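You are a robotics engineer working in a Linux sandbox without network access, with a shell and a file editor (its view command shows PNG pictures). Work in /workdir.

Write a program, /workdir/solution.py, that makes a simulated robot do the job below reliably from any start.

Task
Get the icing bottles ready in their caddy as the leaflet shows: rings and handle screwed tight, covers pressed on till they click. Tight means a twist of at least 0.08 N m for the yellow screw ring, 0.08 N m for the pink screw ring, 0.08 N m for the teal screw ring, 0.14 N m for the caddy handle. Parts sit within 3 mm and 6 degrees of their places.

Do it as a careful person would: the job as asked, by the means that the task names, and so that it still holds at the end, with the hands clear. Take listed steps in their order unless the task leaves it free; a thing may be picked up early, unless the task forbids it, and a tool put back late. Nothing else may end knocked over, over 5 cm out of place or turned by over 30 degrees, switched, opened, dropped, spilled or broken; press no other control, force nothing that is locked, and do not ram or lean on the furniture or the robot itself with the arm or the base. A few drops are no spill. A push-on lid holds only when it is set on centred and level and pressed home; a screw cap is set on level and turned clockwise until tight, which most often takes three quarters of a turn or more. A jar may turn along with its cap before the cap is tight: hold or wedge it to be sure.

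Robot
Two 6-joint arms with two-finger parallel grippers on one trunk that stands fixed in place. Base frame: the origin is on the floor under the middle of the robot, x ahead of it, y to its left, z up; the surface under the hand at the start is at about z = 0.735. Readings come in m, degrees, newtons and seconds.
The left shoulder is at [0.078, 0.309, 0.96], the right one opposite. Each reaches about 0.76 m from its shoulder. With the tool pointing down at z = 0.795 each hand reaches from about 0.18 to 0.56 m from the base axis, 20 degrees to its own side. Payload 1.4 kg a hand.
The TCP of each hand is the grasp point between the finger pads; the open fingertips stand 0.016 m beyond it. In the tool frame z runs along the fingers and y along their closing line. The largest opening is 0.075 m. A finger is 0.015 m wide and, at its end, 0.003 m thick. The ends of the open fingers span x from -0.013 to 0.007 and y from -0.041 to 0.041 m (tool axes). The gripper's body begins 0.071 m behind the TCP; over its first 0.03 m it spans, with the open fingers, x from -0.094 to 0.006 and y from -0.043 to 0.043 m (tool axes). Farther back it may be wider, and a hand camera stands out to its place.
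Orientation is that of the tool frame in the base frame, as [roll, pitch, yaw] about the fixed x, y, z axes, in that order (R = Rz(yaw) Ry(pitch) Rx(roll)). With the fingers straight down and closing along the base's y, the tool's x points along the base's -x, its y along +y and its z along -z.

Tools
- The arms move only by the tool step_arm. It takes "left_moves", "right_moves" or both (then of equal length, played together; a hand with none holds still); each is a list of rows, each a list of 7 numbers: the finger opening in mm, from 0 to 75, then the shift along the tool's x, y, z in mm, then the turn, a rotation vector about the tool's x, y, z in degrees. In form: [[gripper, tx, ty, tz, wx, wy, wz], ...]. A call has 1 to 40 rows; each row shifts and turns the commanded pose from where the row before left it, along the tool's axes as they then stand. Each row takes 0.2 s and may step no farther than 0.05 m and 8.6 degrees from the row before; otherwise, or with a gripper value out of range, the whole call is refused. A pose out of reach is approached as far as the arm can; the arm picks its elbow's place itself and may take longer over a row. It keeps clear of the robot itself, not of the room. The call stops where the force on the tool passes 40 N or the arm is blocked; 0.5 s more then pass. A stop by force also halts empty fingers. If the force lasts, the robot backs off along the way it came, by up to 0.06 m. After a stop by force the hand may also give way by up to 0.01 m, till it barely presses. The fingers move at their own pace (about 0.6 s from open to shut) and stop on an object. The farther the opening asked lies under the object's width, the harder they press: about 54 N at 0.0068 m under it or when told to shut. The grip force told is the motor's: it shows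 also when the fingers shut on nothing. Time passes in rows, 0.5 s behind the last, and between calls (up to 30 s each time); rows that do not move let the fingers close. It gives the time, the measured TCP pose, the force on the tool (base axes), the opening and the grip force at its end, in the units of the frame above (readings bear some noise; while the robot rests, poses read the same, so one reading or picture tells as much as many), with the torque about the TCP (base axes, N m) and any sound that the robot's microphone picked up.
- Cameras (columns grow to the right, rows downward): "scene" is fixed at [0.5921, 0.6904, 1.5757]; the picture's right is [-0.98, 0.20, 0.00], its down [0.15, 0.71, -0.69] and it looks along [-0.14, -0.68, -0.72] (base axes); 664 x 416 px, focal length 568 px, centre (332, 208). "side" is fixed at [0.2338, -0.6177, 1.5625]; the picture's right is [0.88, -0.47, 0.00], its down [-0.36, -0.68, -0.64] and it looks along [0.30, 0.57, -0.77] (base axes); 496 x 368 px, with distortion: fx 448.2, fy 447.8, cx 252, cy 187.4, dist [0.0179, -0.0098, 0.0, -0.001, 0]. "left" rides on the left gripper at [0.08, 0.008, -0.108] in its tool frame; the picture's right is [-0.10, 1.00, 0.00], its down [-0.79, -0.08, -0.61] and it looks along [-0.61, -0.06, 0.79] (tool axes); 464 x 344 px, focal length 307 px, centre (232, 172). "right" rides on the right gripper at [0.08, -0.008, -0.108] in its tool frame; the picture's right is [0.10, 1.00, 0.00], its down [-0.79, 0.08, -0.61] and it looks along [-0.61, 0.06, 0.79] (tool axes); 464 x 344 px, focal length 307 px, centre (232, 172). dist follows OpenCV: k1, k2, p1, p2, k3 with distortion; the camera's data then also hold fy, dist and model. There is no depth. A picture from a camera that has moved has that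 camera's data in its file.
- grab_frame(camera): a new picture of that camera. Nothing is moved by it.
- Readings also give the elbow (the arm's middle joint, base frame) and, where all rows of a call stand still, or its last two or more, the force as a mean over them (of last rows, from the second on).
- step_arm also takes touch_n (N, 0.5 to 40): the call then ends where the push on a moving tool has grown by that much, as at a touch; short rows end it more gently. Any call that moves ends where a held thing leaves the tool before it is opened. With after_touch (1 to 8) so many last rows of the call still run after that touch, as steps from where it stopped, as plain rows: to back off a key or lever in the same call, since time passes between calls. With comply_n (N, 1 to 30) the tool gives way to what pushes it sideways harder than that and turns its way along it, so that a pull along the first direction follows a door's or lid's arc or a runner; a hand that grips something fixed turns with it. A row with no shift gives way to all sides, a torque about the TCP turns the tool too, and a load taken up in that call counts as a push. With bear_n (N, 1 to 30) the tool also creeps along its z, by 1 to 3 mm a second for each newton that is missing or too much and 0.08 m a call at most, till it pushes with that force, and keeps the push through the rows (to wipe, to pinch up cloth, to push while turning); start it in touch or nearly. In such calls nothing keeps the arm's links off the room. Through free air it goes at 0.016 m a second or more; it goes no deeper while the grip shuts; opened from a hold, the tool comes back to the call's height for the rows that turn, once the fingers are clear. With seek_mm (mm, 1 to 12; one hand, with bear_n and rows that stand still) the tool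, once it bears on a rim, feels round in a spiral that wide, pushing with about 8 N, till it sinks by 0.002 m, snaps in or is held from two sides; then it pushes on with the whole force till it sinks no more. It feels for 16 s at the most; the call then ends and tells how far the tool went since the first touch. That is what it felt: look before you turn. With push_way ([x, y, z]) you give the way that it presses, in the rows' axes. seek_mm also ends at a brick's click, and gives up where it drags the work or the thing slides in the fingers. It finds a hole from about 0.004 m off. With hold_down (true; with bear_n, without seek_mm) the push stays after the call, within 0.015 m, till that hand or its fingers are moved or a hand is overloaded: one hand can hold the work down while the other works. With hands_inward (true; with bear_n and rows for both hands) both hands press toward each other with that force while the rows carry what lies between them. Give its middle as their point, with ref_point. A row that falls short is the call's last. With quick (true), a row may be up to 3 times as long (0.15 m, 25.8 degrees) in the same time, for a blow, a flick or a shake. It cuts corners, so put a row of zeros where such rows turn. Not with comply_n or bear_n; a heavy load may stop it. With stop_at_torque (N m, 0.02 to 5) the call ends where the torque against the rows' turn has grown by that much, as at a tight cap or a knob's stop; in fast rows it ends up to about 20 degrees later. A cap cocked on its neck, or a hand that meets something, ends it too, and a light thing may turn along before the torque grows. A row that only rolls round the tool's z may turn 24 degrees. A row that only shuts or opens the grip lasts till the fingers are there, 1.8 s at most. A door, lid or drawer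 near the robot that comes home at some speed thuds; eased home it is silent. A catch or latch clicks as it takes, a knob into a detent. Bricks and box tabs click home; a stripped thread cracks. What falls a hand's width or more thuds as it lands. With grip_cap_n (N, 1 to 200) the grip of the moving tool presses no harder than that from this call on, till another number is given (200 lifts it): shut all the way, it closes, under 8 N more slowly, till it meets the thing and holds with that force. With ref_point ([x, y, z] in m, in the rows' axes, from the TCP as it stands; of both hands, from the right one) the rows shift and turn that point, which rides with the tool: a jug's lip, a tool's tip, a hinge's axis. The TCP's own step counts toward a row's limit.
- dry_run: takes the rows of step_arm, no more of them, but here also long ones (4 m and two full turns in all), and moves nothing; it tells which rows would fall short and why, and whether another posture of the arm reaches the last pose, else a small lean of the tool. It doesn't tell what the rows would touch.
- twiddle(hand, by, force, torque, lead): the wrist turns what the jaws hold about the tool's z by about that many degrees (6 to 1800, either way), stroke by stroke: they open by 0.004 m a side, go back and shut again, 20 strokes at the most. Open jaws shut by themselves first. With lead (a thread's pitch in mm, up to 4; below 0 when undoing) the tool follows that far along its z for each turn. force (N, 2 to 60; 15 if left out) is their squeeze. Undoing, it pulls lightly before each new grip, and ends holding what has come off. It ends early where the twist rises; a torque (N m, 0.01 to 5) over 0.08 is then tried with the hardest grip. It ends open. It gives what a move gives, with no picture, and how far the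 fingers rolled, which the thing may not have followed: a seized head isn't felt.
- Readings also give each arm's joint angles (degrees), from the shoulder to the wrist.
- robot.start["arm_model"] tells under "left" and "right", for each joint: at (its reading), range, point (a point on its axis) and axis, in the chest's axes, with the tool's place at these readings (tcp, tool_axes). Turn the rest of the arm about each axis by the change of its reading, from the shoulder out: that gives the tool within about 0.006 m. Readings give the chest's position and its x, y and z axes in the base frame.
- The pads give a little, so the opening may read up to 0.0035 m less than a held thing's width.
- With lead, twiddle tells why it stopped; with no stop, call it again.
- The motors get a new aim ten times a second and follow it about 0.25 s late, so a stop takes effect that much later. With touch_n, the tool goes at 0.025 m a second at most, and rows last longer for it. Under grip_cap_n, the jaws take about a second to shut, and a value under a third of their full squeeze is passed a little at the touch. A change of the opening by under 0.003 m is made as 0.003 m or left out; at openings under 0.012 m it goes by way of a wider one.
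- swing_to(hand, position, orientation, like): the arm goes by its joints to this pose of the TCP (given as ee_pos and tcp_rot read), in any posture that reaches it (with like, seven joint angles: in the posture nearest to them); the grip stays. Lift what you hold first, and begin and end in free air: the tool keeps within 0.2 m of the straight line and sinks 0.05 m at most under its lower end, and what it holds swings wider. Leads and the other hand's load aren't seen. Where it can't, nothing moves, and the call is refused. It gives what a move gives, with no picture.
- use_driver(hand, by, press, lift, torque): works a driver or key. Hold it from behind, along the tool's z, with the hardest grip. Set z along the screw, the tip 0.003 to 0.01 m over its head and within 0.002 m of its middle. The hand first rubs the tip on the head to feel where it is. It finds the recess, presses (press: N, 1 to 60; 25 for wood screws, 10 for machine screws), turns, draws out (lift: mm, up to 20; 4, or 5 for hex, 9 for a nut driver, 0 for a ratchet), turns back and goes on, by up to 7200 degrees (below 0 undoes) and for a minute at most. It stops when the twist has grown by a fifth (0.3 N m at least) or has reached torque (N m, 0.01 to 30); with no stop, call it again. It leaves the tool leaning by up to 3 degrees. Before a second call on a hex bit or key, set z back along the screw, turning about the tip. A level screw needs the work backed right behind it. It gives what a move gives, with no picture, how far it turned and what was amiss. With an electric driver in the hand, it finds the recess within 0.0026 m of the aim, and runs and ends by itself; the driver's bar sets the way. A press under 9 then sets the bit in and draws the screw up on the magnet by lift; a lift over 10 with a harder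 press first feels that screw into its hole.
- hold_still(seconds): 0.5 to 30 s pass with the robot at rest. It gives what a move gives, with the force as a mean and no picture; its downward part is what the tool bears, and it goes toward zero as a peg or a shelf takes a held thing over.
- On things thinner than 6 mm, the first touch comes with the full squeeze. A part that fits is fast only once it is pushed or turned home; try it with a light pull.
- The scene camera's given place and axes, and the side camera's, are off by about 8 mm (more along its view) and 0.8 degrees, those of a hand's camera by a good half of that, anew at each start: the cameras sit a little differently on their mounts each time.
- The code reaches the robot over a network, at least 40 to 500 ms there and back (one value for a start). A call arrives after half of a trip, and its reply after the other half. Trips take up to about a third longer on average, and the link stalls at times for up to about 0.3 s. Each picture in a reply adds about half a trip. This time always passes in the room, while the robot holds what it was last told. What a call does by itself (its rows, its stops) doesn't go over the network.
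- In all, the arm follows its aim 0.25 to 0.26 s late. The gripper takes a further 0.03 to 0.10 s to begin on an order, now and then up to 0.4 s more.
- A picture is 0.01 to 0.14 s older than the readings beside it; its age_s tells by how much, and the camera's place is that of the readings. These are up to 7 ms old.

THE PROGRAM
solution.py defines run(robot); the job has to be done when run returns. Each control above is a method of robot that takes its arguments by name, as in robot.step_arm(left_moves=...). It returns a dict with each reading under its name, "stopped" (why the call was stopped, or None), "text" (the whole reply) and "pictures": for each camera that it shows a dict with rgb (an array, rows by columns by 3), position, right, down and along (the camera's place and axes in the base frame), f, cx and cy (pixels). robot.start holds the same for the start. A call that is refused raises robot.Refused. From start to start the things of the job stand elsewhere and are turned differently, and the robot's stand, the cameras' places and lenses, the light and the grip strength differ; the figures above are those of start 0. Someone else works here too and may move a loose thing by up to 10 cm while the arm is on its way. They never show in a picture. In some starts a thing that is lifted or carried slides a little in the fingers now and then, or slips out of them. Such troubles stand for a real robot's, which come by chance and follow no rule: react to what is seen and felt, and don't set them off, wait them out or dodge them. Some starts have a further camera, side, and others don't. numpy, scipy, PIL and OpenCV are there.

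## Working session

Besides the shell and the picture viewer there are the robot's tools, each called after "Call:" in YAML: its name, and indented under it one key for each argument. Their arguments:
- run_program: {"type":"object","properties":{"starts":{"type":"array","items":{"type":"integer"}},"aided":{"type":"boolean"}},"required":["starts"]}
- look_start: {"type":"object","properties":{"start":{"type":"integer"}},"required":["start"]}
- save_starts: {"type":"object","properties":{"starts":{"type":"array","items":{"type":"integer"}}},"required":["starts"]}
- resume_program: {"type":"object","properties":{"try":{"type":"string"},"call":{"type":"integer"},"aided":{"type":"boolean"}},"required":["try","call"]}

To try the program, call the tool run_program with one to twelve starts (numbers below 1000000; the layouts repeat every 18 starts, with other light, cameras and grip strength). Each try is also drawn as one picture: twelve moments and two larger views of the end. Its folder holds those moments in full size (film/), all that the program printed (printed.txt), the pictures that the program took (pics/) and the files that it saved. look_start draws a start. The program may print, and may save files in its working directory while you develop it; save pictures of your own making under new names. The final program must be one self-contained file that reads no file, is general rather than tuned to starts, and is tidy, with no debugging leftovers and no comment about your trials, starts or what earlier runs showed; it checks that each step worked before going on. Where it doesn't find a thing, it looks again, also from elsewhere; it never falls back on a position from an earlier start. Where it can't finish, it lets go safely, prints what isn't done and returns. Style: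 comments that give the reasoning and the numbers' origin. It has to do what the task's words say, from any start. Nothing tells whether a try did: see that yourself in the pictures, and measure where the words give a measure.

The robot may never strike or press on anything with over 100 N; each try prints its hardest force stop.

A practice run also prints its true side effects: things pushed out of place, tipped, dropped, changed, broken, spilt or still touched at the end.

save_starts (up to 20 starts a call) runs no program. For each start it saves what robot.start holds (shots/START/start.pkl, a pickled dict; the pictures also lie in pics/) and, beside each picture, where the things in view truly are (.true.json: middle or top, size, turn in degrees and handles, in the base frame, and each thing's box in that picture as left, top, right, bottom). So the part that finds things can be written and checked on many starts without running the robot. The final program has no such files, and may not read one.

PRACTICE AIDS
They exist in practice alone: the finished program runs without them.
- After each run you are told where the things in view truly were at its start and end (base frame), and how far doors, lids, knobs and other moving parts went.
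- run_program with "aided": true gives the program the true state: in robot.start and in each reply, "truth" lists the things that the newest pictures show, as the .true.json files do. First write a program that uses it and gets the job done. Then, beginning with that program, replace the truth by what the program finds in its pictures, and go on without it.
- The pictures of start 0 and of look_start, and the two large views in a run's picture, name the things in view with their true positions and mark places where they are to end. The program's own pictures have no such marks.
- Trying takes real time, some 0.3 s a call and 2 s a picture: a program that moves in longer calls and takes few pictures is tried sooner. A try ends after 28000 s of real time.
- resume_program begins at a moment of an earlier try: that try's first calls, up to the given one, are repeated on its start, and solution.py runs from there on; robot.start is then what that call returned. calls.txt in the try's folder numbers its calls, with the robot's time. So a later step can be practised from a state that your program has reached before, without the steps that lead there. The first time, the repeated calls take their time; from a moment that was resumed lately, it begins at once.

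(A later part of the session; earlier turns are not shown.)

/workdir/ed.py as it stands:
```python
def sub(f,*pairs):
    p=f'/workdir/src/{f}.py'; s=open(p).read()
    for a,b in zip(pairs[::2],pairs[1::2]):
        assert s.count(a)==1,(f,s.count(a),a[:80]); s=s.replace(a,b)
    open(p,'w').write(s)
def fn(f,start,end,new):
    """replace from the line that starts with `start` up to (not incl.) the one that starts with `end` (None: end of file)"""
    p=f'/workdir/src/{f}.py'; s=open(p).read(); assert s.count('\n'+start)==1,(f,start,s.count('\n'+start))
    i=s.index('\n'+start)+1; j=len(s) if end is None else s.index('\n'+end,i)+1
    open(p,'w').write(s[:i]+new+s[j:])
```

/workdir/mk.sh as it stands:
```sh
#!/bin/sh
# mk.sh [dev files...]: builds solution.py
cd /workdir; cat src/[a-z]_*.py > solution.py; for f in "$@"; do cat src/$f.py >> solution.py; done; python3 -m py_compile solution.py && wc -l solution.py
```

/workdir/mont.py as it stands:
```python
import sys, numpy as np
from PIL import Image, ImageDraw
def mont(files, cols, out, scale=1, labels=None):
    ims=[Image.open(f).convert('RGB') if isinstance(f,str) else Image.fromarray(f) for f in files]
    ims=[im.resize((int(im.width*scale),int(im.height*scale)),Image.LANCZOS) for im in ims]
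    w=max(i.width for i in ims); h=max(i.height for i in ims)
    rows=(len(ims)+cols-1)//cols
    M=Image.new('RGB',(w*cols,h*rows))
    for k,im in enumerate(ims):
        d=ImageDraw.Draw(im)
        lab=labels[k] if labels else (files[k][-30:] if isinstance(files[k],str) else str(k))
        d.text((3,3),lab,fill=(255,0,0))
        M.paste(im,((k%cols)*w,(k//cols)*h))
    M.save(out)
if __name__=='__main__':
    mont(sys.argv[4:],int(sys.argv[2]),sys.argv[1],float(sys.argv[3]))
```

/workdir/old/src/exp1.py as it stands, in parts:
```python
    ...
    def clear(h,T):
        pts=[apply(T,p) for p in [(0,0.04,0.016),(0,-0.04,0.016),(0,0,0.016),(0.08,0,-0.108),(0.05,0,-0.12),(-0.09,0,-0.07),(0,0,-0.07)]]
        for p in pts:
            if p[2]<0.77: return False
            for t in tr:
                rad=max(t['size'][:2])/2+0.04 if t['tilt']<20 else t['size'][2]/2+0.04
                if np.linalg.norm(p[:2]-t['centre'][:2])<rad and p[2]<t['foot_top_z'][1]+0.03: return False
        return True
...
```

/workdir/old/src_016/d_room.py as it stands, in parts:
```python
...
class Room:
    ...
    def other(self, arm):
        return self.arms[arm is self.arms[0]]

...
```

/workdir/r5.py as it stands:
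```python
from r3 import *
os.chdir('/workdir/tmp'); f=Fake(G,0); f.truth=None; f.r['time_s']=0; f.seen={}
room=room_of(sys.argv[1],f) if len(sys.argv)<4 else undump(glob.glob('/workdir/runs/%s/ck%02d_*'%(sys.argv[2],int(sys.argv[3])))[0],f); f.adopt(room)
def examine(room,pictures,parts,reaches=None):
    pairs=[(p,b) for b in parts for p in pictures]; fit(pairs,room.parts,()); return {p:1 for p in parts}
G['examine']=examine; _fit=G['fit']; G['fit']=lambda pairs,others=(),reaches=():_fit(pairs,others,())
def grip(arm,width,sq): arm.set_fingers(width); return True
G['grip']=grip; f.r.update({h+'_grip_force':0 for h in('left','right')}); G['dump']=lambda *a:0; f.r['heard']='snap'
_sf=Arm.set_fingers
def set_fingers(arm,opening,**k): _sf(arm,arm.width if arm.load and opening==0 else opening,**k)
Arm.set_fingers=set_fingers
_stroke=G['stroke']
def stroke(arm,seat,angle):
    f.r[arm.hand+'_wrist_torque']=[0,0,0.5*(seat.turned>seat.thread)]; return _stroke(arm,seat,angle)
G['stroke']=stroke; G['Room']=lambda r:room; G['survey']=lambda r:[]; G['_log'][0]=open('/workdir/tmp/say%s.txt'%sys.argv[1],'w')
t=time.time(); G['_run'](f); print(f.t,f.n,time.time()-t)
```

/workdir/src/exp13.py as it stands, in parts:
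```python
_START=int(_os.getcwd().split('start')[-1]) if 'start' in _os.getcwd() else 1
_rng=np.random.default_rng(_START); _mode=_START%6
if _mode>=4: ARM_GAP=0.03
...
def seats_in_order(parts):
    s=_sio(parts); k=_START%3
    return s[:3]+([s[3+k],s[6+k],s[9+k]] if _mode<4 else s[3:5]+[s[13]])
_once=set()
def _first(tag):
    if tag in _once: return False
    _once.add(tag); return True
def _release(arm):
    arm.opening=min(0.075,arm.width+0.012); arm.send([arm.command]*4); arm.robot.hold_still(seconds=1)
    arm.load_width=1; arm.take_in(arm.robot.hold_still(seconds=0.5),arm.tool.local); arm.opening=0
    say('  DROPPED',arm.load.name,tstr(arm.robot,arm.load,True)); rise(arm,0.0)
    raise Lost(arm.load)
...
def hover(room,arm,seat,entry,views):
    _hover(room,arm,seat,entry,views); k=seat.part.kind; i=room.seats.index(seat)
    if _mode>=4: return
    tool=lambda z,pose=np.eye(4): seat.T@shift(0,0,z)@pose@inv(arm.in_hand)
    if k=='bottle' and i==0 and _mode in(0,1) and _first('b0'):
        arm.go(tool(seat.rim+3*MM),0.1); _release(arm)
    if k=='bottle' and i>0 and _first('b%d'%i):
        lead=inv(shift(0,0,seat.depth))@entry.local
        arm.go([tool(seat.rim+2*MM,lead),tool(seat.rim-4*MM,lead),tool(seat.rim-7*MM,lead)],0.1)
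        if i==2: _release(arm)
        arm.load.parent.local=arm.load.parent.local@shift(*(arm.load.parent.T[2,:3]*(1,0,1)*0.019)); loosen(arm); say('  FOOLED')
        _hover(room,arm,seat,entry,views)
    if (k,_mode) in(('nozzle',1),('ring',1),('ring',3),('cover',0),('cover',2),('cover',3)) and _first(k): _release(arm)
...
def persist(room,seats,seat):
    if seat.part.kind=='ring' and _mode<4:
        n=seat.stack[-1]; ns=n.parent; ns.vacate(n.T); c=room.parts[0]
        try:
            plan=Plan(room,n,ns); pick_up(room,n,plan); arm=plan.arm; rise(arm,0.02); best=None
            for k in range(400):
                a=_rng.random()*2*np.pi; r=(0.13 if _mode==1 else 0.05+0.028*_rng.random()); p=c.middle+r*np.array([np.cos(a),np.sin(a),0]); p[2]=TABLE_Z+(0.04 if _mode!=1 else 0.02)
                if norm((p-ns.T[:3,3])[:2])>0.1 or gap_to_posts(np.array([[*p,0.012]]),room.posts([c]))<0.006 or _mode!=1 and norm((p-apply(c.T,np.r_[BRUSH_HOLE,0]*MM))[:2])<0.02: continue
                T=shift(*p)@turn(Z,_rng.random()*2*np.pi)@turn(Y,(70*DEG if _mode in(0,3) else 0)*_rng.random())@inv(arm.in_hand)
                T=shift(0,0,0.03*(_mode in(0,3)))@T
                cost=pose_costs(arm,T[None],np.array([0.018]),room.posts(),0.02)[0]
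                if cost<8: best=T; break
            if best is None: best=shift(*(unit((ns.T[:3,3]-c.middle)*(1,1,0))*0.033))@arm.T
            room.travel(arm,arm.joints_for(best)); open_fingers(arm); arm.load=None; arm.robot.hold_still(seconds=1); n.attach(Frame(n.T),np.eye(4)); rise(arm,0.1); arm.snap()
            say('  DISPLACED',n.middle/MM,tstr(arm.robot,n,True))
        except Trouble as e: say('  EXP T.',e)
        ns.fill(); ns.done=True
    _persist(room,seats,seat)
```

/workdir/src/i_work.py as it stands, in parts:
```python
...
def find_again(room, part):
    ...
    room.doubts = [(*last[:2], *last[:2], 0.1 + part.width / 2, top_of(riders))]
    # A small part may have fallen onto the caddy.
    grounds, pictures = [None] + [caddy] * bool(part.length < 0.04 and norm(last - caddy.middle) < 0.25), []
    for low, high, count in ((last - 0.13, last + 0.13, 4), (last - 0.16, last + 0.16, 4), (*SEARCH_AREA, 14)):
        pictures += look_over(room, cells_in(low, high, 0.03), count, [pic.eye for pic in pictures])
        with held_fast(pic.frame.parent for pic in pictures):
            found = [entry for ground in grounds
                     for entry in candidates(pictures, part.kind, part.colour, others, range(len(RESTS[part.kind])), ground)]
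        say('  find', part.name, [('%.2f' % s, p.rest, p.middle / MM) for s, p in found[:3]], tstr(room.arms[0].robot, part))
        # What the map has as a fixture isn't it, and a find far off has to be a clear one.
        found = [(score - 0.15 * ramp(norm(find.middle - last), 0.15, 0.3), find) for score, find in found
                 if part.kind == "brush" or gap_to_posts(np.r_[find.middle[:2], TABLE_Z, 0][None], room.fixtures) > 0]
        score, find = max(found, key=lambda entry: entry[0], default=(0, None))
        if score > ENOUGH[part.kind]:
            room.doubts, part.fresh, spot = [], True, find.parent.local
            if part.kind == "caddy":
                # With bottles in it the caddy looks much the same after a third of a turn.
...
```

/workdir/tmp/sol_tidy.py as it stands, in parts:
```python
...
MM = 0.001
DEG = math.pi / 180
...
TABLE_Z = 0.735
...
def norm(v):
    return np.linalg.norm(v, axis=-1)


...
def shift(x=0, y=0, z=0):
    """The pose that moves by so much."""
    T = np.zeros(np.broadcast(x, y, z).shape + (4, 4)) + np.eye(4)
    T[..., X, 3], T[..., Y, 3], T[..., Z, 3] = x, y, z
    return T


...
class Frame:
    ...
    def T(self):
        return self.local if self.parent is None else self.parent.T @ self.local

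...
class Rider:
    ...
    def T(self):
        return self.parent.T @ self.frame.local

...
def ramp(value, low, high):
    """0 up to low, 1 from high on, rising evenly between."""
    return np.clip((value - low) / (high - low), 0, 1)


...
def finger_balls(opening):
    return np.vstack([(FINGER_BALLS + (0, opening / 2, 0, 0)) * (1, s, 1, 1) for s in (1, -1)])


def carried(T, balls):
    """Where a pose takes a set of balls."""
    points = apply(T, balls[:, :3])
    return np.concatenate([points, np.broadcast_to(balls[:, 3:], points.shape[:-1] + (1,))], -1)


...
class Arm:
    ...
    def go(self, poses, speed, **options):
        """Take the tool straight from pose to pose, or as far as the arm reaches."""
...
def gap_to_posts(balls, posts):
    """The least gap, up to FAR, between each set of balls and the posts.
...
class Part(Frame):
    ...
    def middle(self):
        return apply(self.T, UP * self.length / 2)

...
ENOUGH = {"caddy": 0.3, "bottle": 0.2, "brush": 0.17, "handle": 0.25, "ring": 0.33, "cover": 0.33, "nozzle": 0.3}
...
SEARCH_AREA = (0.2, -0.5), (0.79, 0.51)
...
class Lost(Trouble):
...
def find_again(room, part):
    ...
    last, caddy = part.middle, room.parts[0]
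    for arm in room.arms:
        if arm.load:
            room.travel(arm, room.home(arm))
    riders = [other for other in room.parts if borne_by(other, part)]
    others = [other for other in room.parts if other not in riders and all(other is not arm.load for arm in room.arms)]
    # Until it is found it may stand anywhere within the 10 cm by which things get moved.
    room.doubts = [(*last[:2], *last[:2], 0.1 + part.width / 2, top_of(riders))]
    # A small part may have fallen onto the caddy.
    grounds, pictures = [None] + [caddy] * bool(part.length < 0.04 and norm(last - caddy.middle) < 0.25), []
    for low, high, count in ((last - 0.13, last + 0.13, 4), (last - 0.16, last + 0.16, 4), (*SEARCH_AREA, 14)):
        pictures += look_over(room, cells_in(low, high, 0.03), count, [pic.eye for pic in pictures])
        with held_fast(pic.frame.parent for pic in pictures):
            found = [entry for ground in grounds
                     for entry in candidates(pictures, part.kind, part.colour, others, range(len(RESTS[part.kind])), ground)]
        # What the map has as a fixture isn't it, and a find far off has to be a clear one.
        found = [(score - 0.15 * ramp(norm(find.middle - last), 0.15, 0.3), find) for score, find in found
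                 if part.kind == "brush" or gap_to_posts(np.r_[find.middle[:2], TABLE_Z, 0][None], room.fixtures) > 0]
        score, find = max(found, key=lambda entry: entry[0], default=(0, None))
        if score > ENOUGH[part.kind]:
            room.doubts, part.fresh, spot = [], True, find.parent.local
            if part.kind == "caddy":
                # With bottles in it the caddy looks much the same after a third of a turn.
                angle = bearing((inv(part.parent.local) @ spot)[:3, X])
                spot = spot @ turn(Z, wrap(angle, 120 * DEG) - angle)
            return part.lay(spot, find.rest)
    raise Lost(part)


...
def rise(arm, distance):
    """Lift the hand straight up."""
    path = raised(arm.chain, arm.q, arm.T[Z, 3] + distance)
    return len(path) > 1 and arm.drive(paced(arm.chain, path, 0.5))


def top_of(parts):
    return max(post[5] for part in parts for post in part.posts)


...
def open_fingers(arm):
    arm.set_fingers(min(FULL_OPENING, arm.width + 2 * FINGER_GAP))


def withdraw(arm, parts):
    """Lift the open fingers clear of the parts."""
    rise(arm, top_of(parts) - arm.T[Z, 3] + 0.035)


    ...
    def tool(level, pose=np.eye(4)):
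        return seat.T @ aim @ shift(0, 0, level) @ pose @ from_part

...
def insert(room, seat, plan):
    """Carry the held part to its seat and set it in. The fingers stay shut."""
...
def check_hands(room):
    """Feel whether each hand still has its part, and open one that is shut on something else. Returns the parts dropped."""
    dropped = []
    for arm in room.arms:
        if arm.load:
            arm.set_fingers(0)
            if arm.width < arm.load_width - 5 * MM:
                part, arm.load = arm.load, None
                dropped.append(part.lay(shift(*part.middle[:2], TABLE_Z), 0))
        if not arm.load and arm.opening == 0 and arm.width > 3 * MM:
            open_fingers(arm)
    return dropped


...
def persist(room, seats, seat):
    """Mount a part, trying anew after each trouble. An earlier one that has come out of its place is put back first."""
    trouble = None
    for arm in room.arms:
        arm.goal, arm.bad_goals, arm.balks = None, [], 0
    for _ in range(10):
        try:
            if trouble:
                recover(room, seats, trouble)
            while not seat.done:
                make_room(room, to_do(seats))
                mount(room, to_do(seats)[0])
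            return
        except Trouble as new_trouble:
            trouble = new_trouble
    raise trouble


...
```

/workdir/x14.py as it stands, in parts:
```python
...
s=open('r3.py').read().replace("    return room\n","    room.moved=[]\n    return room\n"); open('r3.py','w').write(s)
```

```bash
cd /workdir && awk '/== step 3/,/== step 4/' runs/030_start577/say.txt | cut -c1-230 | head -60; awk '/== step 5/,0' runs/030_start577/say.txt | cut -c1-250 | head -70; cat tmp/mm.py
```

```text
== step 3 nozzle t 576 call 275
pick nozzle right lean 12 cost 1.0 rest None
   fit@281 noz 0.02(85) fix [-0.1 -0.0 -0.0] | err [-0.6 -2.8 -0.2] y-153 t1 foot 0
TROUBLE the nozzle is not where it was [None, None] [-0.6 -2.8 -0.2] y-153 t1 foot 0
  find nozzle [('0.40', 1, array([ 468.9, -271.0,  743.2])), ('0.30', 1, array([ 304.4, -102.2,  743.2])), ('0.21', 1, array([ 445.8, -393.9,  743.2]))] [-0.6 -2.8 -0.2] y-153 t0 foot 0
  aside cover [ 471.8 -246.5  745.3] [ 291.3 -307.3  747.1]
pick cover right lean 16 cost 17.4 rest 0
   fit@294 cov 0.02(88) fix [ 0.0 -0.0  0.0] | err [ 3.1 21.1 -0.7] y-115 t97 foot -2
TROUBLE the cover is not where it was [None, None] [ -3.1 -77.0  -8.8] y-153 t0 foot 0
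  find cover [('0.19', 0, array([ 320.8, -225.0,  745.2])), ('0.19', 0, array([ 701.8, -101.3,  745.2])), ('0.18', 0, array([ 236.4, -220.0,  745.2]))] [ 3.1 21.1 -0.7] y-115 t97 foot -2
  find cover [('0.23', 0, array([697.9, -96.1, 745.1])), ('0.21', 0, array([ 472.7, -191.9,  745.2])), ('0.20', 0, array([ 326.4, -222.1,  745.2]))] [ 3.1 21.1 -0.7] y-115 t97 foot -2
  find cover [('0.22', 1, array([ 321.9, -229.3,  750.6])), ('0.22', 0, array([698.3, -96.0, 745.1])), ('0.22', 0, array([ 662.6, -406.8,  745.2]))] [ 3.1 21.1 -0.7] y-115 t97 foot -2
TROUBLE the cover is not where it was [None, None] [ -3.1 -77.0  -8.8] y-153 t0 foot 0
  find cover [('0.25', 0, array([ 699.3, -100.1,  745.1])), ('0.20', 0, array([ 237.1, -218.6,  745.2])), ('0.17', 0, array([ 321.5, -224.3,  745.2]))] [ 3.1 21.1 -0.7] y-115 t97 foot -2
  find cover [('0.36', 1, array([ 539.1, -238.1,  750.5])), ('0.28', 1, array([ 471.3, -194.8,  750.5])), ('0.22', 1, array([ 325.1, -225.5,  750.5]))] [ 3.1 21.1 -0.7] y-115 t97 foot -2
pick nozzle right lean 51 cost 30.6 rest None
   fit@369 noz 0.13(118) fix [ 0.6 -0.2  0.3] | err [ -2.0 -76.4  -8.7] y-153 t0 foot 0
   fit@371 noz 0.12(115) fix [0.6 0.1 0.3] | err [ -1.8 -77.1  -8.6] y-153 t0 foot 0
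   fit@373 noz 0.11(112) fix [ 0.6 -0.1  0.4] | err [ -1.0 -75.7  -8.6] y-153 t0 foot 0
  at [-2.5  0.0 -3.5] [-2.0 -1.2  5.6]
  at [ 0.5  1.8 -0.6] [-5.3 -0.5  7.3]
  grip width 23.4 of 17.5 force 15.8
TROUBLE the nozzle is not where it was [None, None] [ -1.0 -75.7  -8.6] y-153 t0 foot 0
  find nozzle [('0.57', 0, array([ 471.5, -196.0,  751.8])), ('0.36', 1, array([ 231.4, -205.6,  743.2])), ('0.29', 0, array([ 304.6, -112.4,  751.9]))] [ -1.0 -75.7  -8.6] y-153 t0 foot 0
pick nozzle right lean 12 cost 0.9 rest None
   fit@400 noz 0.41(90) fix [0.1 0.1 0.3] | err [-0.4 -1.4 -0.1] y-153 t0 foot 0
   fit@402 noz 0.51(97) fix [ 0.1 -0.0  0.3] | err [-0.7 -0.9 -0.1] y-153 t0 foot 0
   fit@404 noz 0.49(113) fix [-0.2 -0.0  0.6] | err [-0.8 -1.1 -0.1] y-153 t0 foot 0
  at [ 1.0 -0.7  2.5] [-0.6 -0.8  1.0]
   fit@409 noz 0.54(70) fix [ 0.0  0.0 -0.0] | err [-0.7  0.5  0.3] y-153 t0 foot 48
  in hand [ 2.0  0.0 -1.6  0.1  0.0  0.0] width 17.6 0.50
  lead 1 [inf 0.6] [inf 0.6]
  watch d 0.33 angle 80 az 87 elev 10 shown 0.62 arm 0.0 cost 7.2
  watch d 0.39 angle 82 az 127 elev 16 shown 0.38 arm 0.0 cost 9.0
   fit@419 noz 0.43(17)/0.39(18)/0.35(71) cad 0.42(186)/0.48(134)/0.29(187) bot 0.46(92)/0.37(118)/0.51(103) fix [-0.4 -0.2 -0.5] [ 0.1  0.0 -0.5] [0.1 0.6 1.4] | err [-0.5 -1.4 -0.3] y-103 t10 foot 123
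  in hand [ 2.1  0.1 -1.6  0.2  0.7  0.0] width 17.6 0.36
  over [-0.1 -2.6 13.7 -1.2  0.5  0.3]
   fit@424 noz 0.45(21)/0.46(16)/0.32(74) cad 0.50(135)/0.40(185)/0.28(187) bot 0.39(119)/0.44(91)/0.54(108) fix [-0.2 -0.1 -0.3] [ 0.3  0.8 -0.3] [0.5 0.5 0.2] | err [-0.9 -0.5  0.4] y-103 t9 foot 117
  in hand [ 2.1  0.0 -1.9  0.0  1.9  0.0] width 17.6 0.35
  over [ 0.6 -1.1  7.5 -1.2 -0.3 -0.1]
  DROPPED nozzle [-6.6  0.5 17.0] y-103 t0 foot 102
TROUBLE the nozzle is not where it was [None, None] [-6.6  0.5 17.0] y-103 t0 foot 102
  watch d 0.33 angle 83 az 97 elev 10 shown 0.50 arm 0.0 cost 7.7
   fit@432 noz 0.43(27)/0.39(105) cad 0.48(131)/0.37(193) bot 0.38(90)/0.49(123) fix [-0.3 -0.3 -0.0] [ 0.6  0.3 -0.6] | err [-1.4 -1.0  1.6] y-103 t0 foot 102
  final [ 0.3 -0.2  2.0 -0.4 -0.7 -0.0] 0.39 [-1.5 -1.0 -0.4] y-103 t0 foot 102
  watch d 0.33 angle 81 az 87 elev 10 shown 0.67 arm 0.0 cost 6.5
   fit@435 noz 0.49(29)/0.42(104) cad 0.48(136)/0.37(191) bot 0.39(97)/0.49(123) fix [ 1.1 -0.5  0.2] [ 0.9  0.3 -0.6] | err [-1.5 -0.9  0.7] y-103 t0 foot 102
  final [ 0.1 -0.2  1.0 -1.1 -0.0 -0.0] 0.42 [-1.4 -1.1 -0.3] y-103 t0 foot 102
== step 4 yellow ring t 952 call 435
== step 5 cover t 1608 call 684
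pick cover right lean 20 cost 3.7 rest None
   fit@688 cov 0.29(61) fix [-0.2 -0.7 -0.0] | err [-3.7 -6.1  4.5] y147 t97 foot -2
   fit@690 cov 0.24(66) fix [-0.2 -0.1 -0.2] | err [-4.4 -6.3  4.5] y147 t97 foot -2
   fit@692 cov 0.11(76) fix [-0.1  0.1 -0.1] | err [-4.3 -6.6  4.5] y147 t97 foot -2
  at [-0.1 -1.1  0.1] [ 0.5 -0.2  0.5]
   fit@697 cov 0.18(83) fix [-0.0  0.0 -0.0] | err [-2.9 -4.9  4.8] y148 t97 foot 47
  in hand [-1.7  0.1 -2.3  0.0 -0.2 -0.0] width 24.3 0.19
  watch d 0.30 angle 84 az 137 elev 16 shown 0.62 arm 0.0 cost 6.5
   fit@707 cov 0.29(23)/0.14(82) cad 0.65(89)/0.41(28) bot 0.34(59)/0.52(54) noz 0.50(33)/0.43(53) rin 0.33(54)/0.24(104) fix [-1.0 -0.2 -0.6] [-0.7  0.5 -0.2] | err [-3.7 -4.0  5.3] y137 t98 foot 150
  in hand [-1.6  0.0 -2.5  0.0 -0.1 -0.0] width 24.0 0.17
  over [-0.6  0.7 18.7 -0.0  0.2  0.7]
   fit@710 cov 0.40(14)/0.16(79) cad 0.63(90)/0.47(47) bot 0.39(59)/0.52(63) noz 0.57(33)/0.35(42) rin 0.33(54)/0.25(106) fix [-0.9 -0.3 -0.6] [-0.5  0.3 -0.1] | err [-3.5 -3.7  6.4] y137 t98 foot 139
  in hand [-2.6 -0.1 -3.6  0.0  0.4 -0.0] width 24.0 0.19
  over [ 0.8  0.0  8.7 -0.7  0.4  0.6]
  entered [ 3.2  8.9 31.8  3.4 -1.7  0.2] [-0.5 -0.4  1.7] [-4.2 -4.3  6.2] y137 t93 foot 137
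   fit@715 cov 0.33(21)/0.16(82) cad 0.60(89)/0.52(15) bot 0.10(59)/0.48(46) noz 0.11(27)/0.39(52) rin 0.07(54)/0.22(116) fix [-0.5 -1.0 -0.5] [-1.4 -0.1 -0.2] | err [-3.8 -4.5  5.1] y137 t93 foot 137
  in hand [-1.4 -0.1 -2.4  0.0  0.4 -0.0] width 24.0 0.20
  seen [ 3.1  7.3 31.3  3.7 -1.9 -1.4]
  NO ENTRY
  watch d 0.33 angle 121 az 87 elev 16 shown 0.50 arm 0.0 cost 8.5
  watch d 0.30 angle 79 az 147 elev 10 shown 0.62 arm 0.0 cost 6.5
   fit@723 cov 0.53(26)/0.22(27)/0.10(92) cad 0.69(67)/0.48(101)/0.09(11) bot 0.34(53)/0.45(61)/0.45(42) noz 0.47(34)/0.61(26)/0.35(53) rin 0.19(54)/0.31(50)/0.23(117) fix [-1.3 -0.8 -0.6] [ 0.6 -0.6  0.1] [-3.2 -0.3 -1.9] | err [-5.5 -6.4  2.7] y137
  in hand [ 0.9 -0.0 -1.9  0.1  0.3 -0.1] width 24.0 0.20
  over [ 2.8  7.3  6.5  2.7 -1.6 -1.3]
   fit@730 cov 0.13(25)/0.38(22)/0.17(84) cad 0.48(101)/0.70(68)/0.48(36) bot 0.47(61)/0.36(54)/0.55(61) noz 0.44(27)/0.48(34)/0.32(40) rin 0.27(49)/0.24(55)/0.20(108) fix [ 0.5 -0.1 -0.1] [-0.5 -1.1 -0.7] [-1.4 -0.8  0.4] | err [-4.1 -4.1  5.5] y138
  in hand [-1.2 -0.2 -2.9  0.0 -0.0 -0.0] width 24.0 0.20
  over [0.4 0.5 6.0 0.8 0.0 0.1]
  entered [ 5.2 10.1 29.9  3.5 -2.2  0.1] [-1.8 -0.1  0.1] [-4.4 -4.2  4.1] y138 t95 foot 135
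   fit@739 cov 0.36(20)/0.08(25)/0.16(91) cad 0.72(69)/0.50(104)/0.09(10) bot 0.33(55)/0.49(63)/0.47(43) noz 0.48(31)/0.64(22)/0.31(59) rin 0.17(54)/0.33(50)/0.30(121) fix [ 0.2 -0.9 -0.4] [ 0.6 -0.3  0.1] [-1.8 -0.8  0.2] | err [-4.2 -4.9  4.5] y138
  in hand [-1.2 -0.2 -2.9  0.0 -0.1 -0.0] width 24.0 0.17
  seen [ 5.5 10.4 30.5  3.6 -2.1 -0.4]
  NO ENTRY
  watch d 0.33 angle 120 az 97 elev 10 shown 0.38 arm 0.0 cost 9.0
  watch d 0.30 angle 71 az 157 elev 10 shown 0.50 arm 0.0 cost 8.2
   fit@745 cov 0.12(22)/0.40(21)/0.15(92) cad 0.46(87)/0.61(70)/0.15(14) bot 0.36(55)/0.39(54)/0.47(45) noz 0.63(30)/0.34(35)/0.41(53) rin 0.32(50)/0.31(55)/0.25(115) fix [-0.0 -0.1 -0.4] [-0.9 -0.6 -0.4] [-1.7 -0.2 -0.5] | err [-5.0 -5.3  5.4] y138 
  in hand [-0.7 -0.3 -4.2  0.0 -0.1 -0.0] width 24.0 0.18
  over [ 3.4  6.9  6.3  3.4 -1.8 -0.6]
   fit@752 cov 0.51(20)/0.11(21)/0.14(92) cad 0.61(71)/0.41(89)/0.48(41) bot 0.38(55)/0.37(54)/0.36(63) noz 0.38(28)/0.67(25)/0.37(38) rin 0.33(54)/0.35(49)/0.23(111) fix [-0.9 -0.9 -0.4] [ 0.6 -0.0 -0.1] [ 0.2 -0.2  1.1] | err [-3.5 -3.4  5.9] y139 
  in hand [-1.0 -0.2 -3.9  0.0  0.4 -0.0] width 24.0 0.19
  over [ 0.8  1.9  2.4 -0.5 -0.1  0.5]
   fit@759 cov 0.16(21)/0.45(20)/0.17(92) cad 0.40(89)/0.66(68)/0.43(39) bot 0.39(54)/0.39(53)/0.54(63) noz 0.66(27)/0.37(29)/0.37(38) rin 0.27(49)/0.23(54)/0.23(109) fix [ 0.4 -0.2 -0.1] [-0.4 -0.3 -0.7] [-1.8 -0.7 -0.2] | err [-4.2 -4.9  6.5] y138 
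  in hand [-0.7 -0.3 -4.1  0.0 -0.1 -0.0] width 24.0 0.21
  over [ 0.6  0.3  4.2  0.6 -0.6 -0.2]
  entered [ 5.8  9.7 31.5  3.8 -2.4 -0.2] [-0.7 -1.2  0.6] [-5.1 -4.3  5.6] y138 t95 foot 136
   fit@768 cov 0.51(21)/0.30(23)/0.12(93) cad 0.63(69)/0.50(86)/0.19(9) bot 0.43(54)/0.39(55)/0.48(41) noz 0.29(32)/0.75(26)/0.30(60) rin 0.30(55)/0.32(50)/0.27(120) fix [ 0.0 -0.4 -0.5] [ 0.7 -0.5 -0.1] [-1.8 -1.2 -0.3] | err [-4.9 -5.8  4.8] y138 t
  in hand [-0.1 -0.3 -3.3  0.1  0.0 -0.1] width 24.0 0.20
  seen [ 6.5  9.4 30.7  3.8 -2.1  0.1]
  NO ENTRY
  watch d 0.33 angle 105 az 117 elev 10 shown 0.50 arm 0.0 cost 7.7
  watch d 0.33 angle 69 az 157 elev 16 shown 0.62 arm 0.0 cost 7.6
   fit@776 cov 0.26(15)/0.56(18)/0.16(92) cad 0.57(89)/0.55(97)/0.16(9) bot 0.49(58)/0.45(58)/0.47(39) noz 0.76(31)/0.40(30)/0.36(61) rin 0.40(50)/0.31(49)/0.26(118) fix [ 0.9  0.5 -0.0] [-0.7 -1.0 -0.7] [-1.8 -0.9 -0.9] | err [-5.3 -4.8  5.6] y138 t
  in hand [-0.8 -0.3 -4.0  0.1 -0.1 -0.1] width 24.0 0.23
  over [ 5.9  8.5 10.4  3.4 -1.9  0.1]
   fit@783 cov 0.45(17)/0.31(15)/0.18(92) cad 0.54(97)/0.52(91)/0.50(40) bot 0.40(57)/0.50(59)/0.50(63) noz 0.35(24)/0.80(25)/0.33(38) rin 0.36(50)/0.33(51)/0.24(110) fix [-0.7 -1.2 -0.7] [ 0.3  1.0 -0.1] [0.2 0.2 0.4] | err [-4.8 -4.6  6.0] y138 t99
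  in hand [-0.9 -0.3 -3.9  0.1  0.0 -0.1] width 24.0 0.23
  over [ 0.6  2.2  2.8 -0.2 -0.5  0.2]
   fit@790 cov 0.21(14)/0.46(18)/0.18(92) cad 0.53(91)/0.56(96)/0.54(75) bot 0.50(59)/0.40(58)/0.59(69) noz 0.67(30)/0.43(24)/0.29(28) rin 0.31(50)/0.28(50)/0.20(105) fix [ 0.3  0.8 -0.1] [-0.7 -0.7 -1.0] [-0.6 -0.1 -0.5] | err [-5.1 -4.1  6.5] y138 
  in hand [-0.7 -0.3 -4.1  0.1  0.2 -0.1] width 24.0 0.22
  over [-1.3 -5.1  4.4 -0.9  0.8 -0.4]
   fit@797 cov 0.60(18)/0.21(15)/0.15(92) cad 0.56(97)/0.51(88)/0.21(38) bot 0.43(57)/0.50(58)/0.56(60) noz 0.42(29)/0.64(30)/0.34(43) rin 0.31(50)/0.33(50)/0.24(108) fix [-0.6 -1.1 -0.9] [ 0.4  0.8 -0.1] [-1.1  0.4 -0.5] | err [-5.4 -6.1  6.3] y138 
  in hand [-0.4 -0.4 -4.7  0.1  0.4 -0.1] width 24.0 0.22
  over [-1.1  1.0  8.3 -0.3 -0.0  0.1]
  entered [ 6.5 13.1 32.7  4.0 -2.2  0.2] [-2.2 -1.8  1.1] [-6.6 -5.6  6.5] y138 t96 foot 136
   fit@806 cov 0.13(16)/0.60(18)/0.17(92) cad 0.51(89)/0.55(95)/0.07(7) bot 0.05(59)/0.41(57)/0.46(34) noz 0.04(30)/0.39(30)/0.37(65) rin 0.05(50)/0.26(49)/0.25(124) fix [ 1.0  0.4 -0.1] [-0.6 -1.1 -0.7] [-1.0  0.0 -0.4] | err [-5.9 -5.4  5.1] y138 t
  in hand [-0.9 -0.4 -4.2  0.0  0.5 -0.1] width 24.0 0.22
  seen [ 8.1 12.8 32.2  4.3 -1.7  0.4]
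  NO ENTRY
TROUBLE the cover did not go in [None, None] [-5.0 -4.6  6.9] y138 t97 foot 135
  watch d 0.33 angle 101 az 127 elev 22 shown 0.62 arm 0.0 cost 6.8
import sys; sys.path.insert(0,'/workdir')
from mont import *
run,cols,scale=sys.argv[1],int(sys.argv[2]),float(sys.argv[3])
F=['/workdir/runs/%s/pics/%03d_%s.png'%(run,int(a[:-1]),{'L':'left','R':'right'}[a[-1]]) for a in sys.argv[4:]]
mont([np.array(Image.open(f).convert('RGB'))[::-1,::-1].copy() for f in F],cols,'/workdir/tmp/m.png',scale,sys.argv[4:])
```

View /workdir/runs/030_start577/film.png

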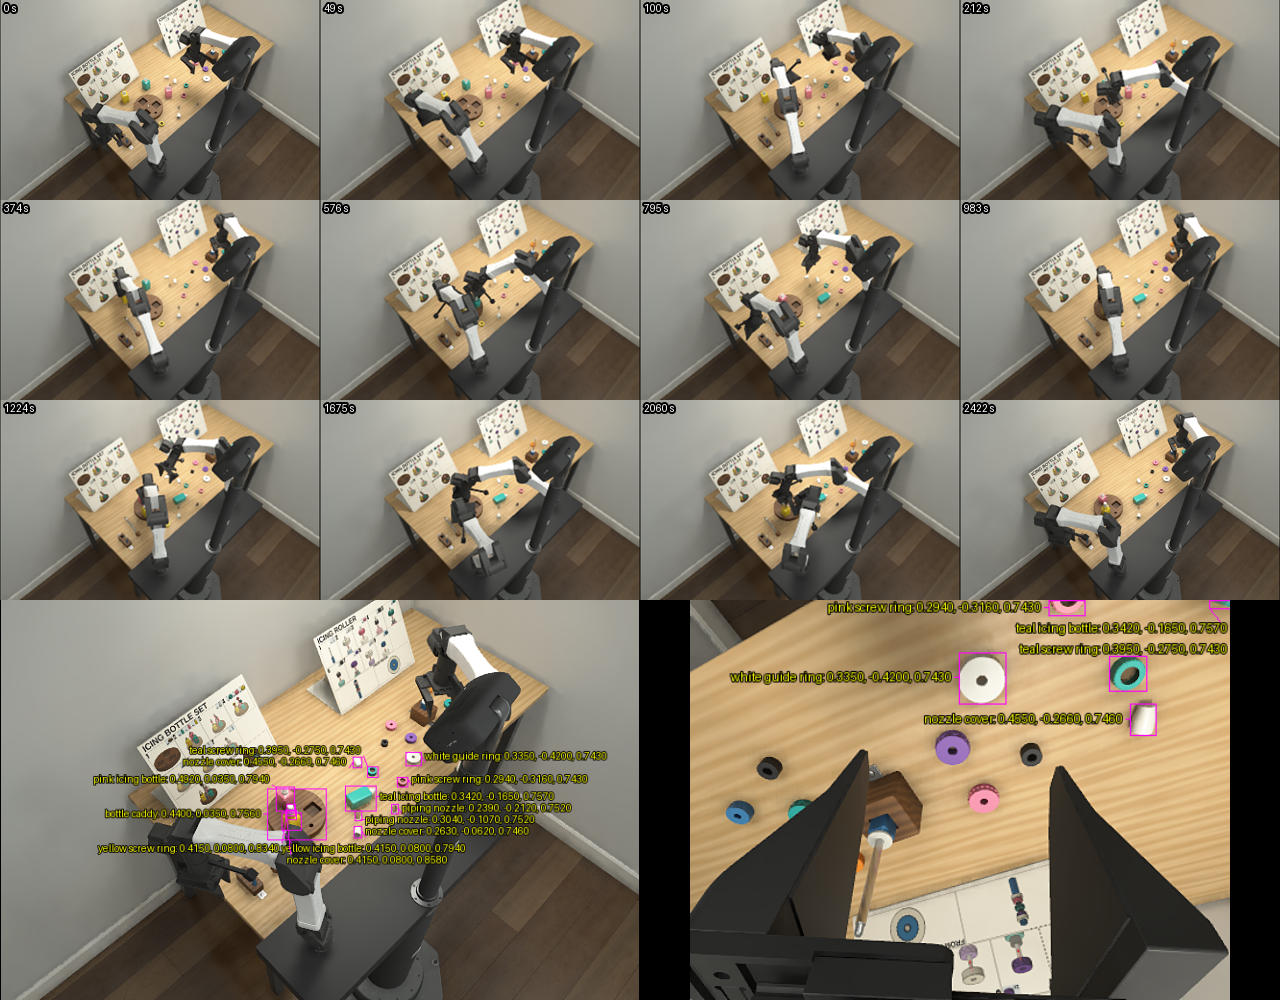

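```bash
cd /workdir && cat > tmp/e2.py <<'E'
import sys; sys.path.insert(0,'/workdir')
from ed import *
sub('j_job',
'''    """Feel whether each hand still has its part, and open one that is shut on something else. Returns the parts dropped."""
''','''    """Feel whether each hand still has its part. One that hasn't lets go and is lifted clear. Returns the parts dropped."""
''',
'''        if not arm.load and arm.opening == 0 and arm.width > 3 * MM:
            open_fingers(arm)
''','''        if not arm.load:
            if arm.opening == 0 and arm.width > 3 * MM:
                open_fingers(arm)
            withdraw(arm, [part for part in room.parts if part is not arm.partner.load])
''',
'''            if trouble:
                recover''','''            if trouble:
                print(f"Trying again, as {trouble}.")
                recover''')
sub('i_work',
'''    for low, high, count in ((last - 0.13, last + 0.13, 4), (last - 0.16, last + 0.16, 4), (*SEARCH_AREA, 14)):
''','''    # A middling find is taken only once further pictures have shown nothing better.
    for low, high, count, need in ((last - 0.13, last + 0.13, 4, 1.3), (last - 0.16, last + 0.16, 4, 1.15), (*SEARCH_AREA, 14, 1)):
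''',
'''for s, p in found[:3]]''','''for s, p in sorted(found, key=lambda e: -e[0])[:4]]''',
'''        # What the map has as a fixture isn't it, and a find far off has to be a clear one.
        found = [(score - 0.15 * ramp(norm(find.middle - last), 0.15, 0.3), find) for score, find in found
                 if part.kind == "brush" or gap_to_posts(np.r_[find.middle[:2], TABLE_Z, 0][None], room.fixtures) > 0]
''','''        # A find far off has to be a clear one.
        found = [(score - 0.15 * ramp(norm(find.middle - last), 0.15, 0.3), find) for score, find in found
                 if gap_to_posts(np.r_[find.middle[:2], TABLE_Z, 0][None], known) > 0]
''',
'''        if score > ENOUGH[part.kind]:
            room.doubts''','''        if score > need * ENOUGH[part.kind]:
            room.doubts''',
'''    # A small part may have fallen onto the caddy.
''','''    # What stands where another part or a fixture is known to be isn't it. But the brush's own stand is a fixture.
    known = [post for other in others if other is not caddy for post in other.posts] + room.fixtures * (part.kind != "brush")
    # A small part may have fallen onto the caddy.
''',
'''    """Lift the open fingers clear of the parts."""
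    rise(arm, top_of(parts) - arm.T[Z, 3] + 0.035)''','''    """Lift the open fingers clear of the parts."""
    rise(arm, top_of(parts) - arm.T[Z, 3] + 0.035)''',
'''    return max(post[5] for part in parts for post in part.posts)''','''    return max((post[5] for part in parts for post in part.posts), default=TABLE_Z)''')
E
python3 tmp/e2.py && python3 final.py tmp/sol_tidy.py && awk '/^def find_again/,/^# ----/' src/i_work.py
```

```text
unused ['_']
undefined []
2566 lines; longest [(126, 1974), (126, 2139), (127, 1164), (127, 1288), (127, 1314), (127, 1995), (128, 1147), (128, 1351), (128, 1375), (128, 1890), (128, 2357), (131, 2095)]
def find_again(room, part):
    """Look for a part near where it last was, then all over the table, in any way that it may rest."""
    last, caddy = part.middle, room.parts[0]
    for arm in room.arms:
        if arm.load:
            room.travel(arm, room.home(arm))
    riders = [other for other in room.parts if borne_by(other, part)]
    others = [other for other in room.parts if other not in riders and all(other is not arm.load for arm in room.arms)]
    # Until it is found it may stand anywhere within the 10 cm by which things get moved.
    room.doubts = [(*last[:2], *last[:2], 0.1 + part.width / 2, top_of(riders))]
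    # What stands where another part or a fixture is known to be isn't it. But the brush's own stand is a fixture.
    known = [post for other in others if other is not caddy for post in other.posts] + room.fixtures * (part.kind != "brush")
    # A small part may have fallen onto the caddy.
    grounds, pictures = [None] + [caddy] * bool(part.length < 0.04 and norm(last - caddy.middle) < 0.25), []
    # A middling find is taken only once further pictures have shown nothing better.
    for low, high, count, need in ((last - 0.13, last + 0.13, 4, 1.3), (last - 0.16, last + 0.16, 4, 1.15), (*SEARCH_AREA, 14, 1)):
        pictures += look_over(room, cells_in(low, high, 0.03), count, [pic.eye for pic in pictures])
        with held_fast(pic.frame.parent for pic in pictures):
            found = [entry for ground in grounds
                     for entry in candidates(pictures, part.kind, part.colour, others, range(len(RESTS[part.kind])), ground)]
        say('  find', part.name, [('%.2f' % s, p.rest, p.middle / MM) for s, p in sorted(found, key=lambda e: -e[0])[:4]], tstr(room.arms[0].robot, part))
        # A find far off has to be a clear one.
        found = [(score - 0.15 * ramp(norm(find.middle - last), 0.15, 0.3), find) for score, find in found
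                 if gap_to_posts(np.r_[find.middle[:2], TABLE_Z, 0][None], known) > 0]
        score, find = max(found, key=lambda entry: entry[0], default=(0, None))
        if score > need * ENOUGH[part.kind]:
            room.doubts, part.fresh, spot = [], True, find.parent.local
            if part.kind == "caddy":
                # With bottles in it the caddy looks much the same after a third of a turn.
                angle = bearing((inv(part.parent.local) @ spot)[:3, X])
                spot = spot @ turn(Z, wrap(angle, 120 * DEG) - angle)
            return part.lay(spot, find.rest)
    raise Lost(part)


# ---------------------------------------------------------------- taking and leaving parts
```

```bash
cd /workdir && cat > tmp/e3.py <<'E'
import sys; sys.path.insert(0,'/workdir')
from ed import *
sub('j_job',
'''            withdraw(arm, [part for part in room.parts if part is not arm.partner.load])
''','''            fingers = carried(arm.T, finger_balls(arm.width))
            withdraw(arm, [part for part in room.parts if gap_to_posts(fingers, part.posts) < 0.02])
''')
sub('i_work',
'''    # A middling find is taken only once further pictures have shown nothing better.
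    for low, high, count, need in ((last - 0.13, last + 0.13, 4, 1.3), (last - 0.16, last + 0.16, 4, 1.15), (*SEARCH_AREA, 14, 1)):
''','''    # Each round has its area, its number of pictures and how clear a find must be. A middling one may yet be bettered.
    rounds = (last - 0.13, last + 0.13, 4, 1.3), (last - 0.16, last + 0.16, 4, 1.15), (*SEARCH_AREA, 14, 1)
    for low, high, count, need in rounds:
''')
sub('exp13',
"_mode=_START%6","_mode=_START%4",
"(70*DEG if _mode in(0,3) else 0)*_rng.random())","(70+20*_rng.random())*DEG*(_mode in(0,3,2)))",
"T=shift(0,0,0.03*(_mode in(0,3)))@T","T=shift(0,0,0.012*(_mode!=1))@T",
"if cost<8: best=T; break","if cost<14: best=T; break",
"for k in range(400):","for k in range(3000):",
"if k=='bottle' and i>0 and","if k=='bottle' and i==2 and",
"if k=='bottle' and i==0 and _mode in(0,1) and _first('b0'):\n        arm.go(tool(seat.rim+3*MM),0.1); _release(arm)",
"if k=='bottle' and i==0 and _mode in(0,1) and _first('b0'):\n        arm.go(tool(seat.rim+3*MM,shift(0.004,0.003)),0.1); _release(arm)",
"[s[3+k],s[6+k],s[9+k]] if","[s[3+k],s[6+k]] if")
E
python3 tmp/e3.py && python3 final.py tmp/sol_tidy.py && cat >> src/exp13.py <<'E'
THREADS={"ring": (1695, 8.6), "handle": (1440, 5.4)}
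def screw(room,seat):
    seat.fast=True; seat.travel=0; return room.arms[0]
E
(python3 r5.py 12 > tmp/r5.txt 2>&1 & EXP=exp13 timeout 400 python3 r5.py 3 > tmp/r5b.txt 2>&1; wait); cat tmp/r5.txt tmp/r5b.txt; grep -v "fit@" tmp/say3.txt | grep -i "TROUBLE\|DROPPED\|DISPL\|Error\|step\|EXP" | head -40; ./mk.sh spy exp13 go
```

```text
unused ['_']
undefined []
2568 lines; longest [(126, 1880), (126, 1974), (126, 2140), (127, 1164), (127, 1288), (127, 1314), (127, 1995), (128, 1147), (128, 1351), (128, 1375), (128, 1890), (128, 2358)]
Done: every part is in its place, screwed tight or clicked on.
2026.0000000002685 692 106.41712951660156
Trying again, as the pink bottle is not where it was.
Trying again, as the yellow bottle is not where it was.
Trying again, as the nozzle is not where it was.
Trying again, as the teal ring is not where it was.
Done: every part is in its place, screwed tight or clicked on.
429.4999999999874 152 26.26445746421814
survey errors - - - - - - - - - - - - - - -
== step 0 pink bottle t 0 call 0
  DROPPED pink bottle -
TROUBLE the pink bottle is not where it was [None, None] -
== step 1 teal bottle t 71 call 23
== step 2 yellow bottle t 180 call 62
  DROPPED yellow bottle -
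TROUBLE the yellow bottle is not where it was [None, None] -
== step 3 nozzle t 241 call 86
  DROPPED nozzle -
TROUBLE the nozzle is not where it was [None, None] -
== step 4 teal ring t 324 call 114
  DISPLACED [ 457.9 -120.2  773.3] -
  DROPPED teal ring -
TROUBLE the teal ring is not where it was [None, None] -
2720 solution.py
```

```bash
cd /workdir && sed -i "s/i==0 and _mode in(0,1) and/i==0 and _mode==0 and/" src/exp13.py && ./mk.sh spy exp13 go
```

```text
2720 solution.py
```

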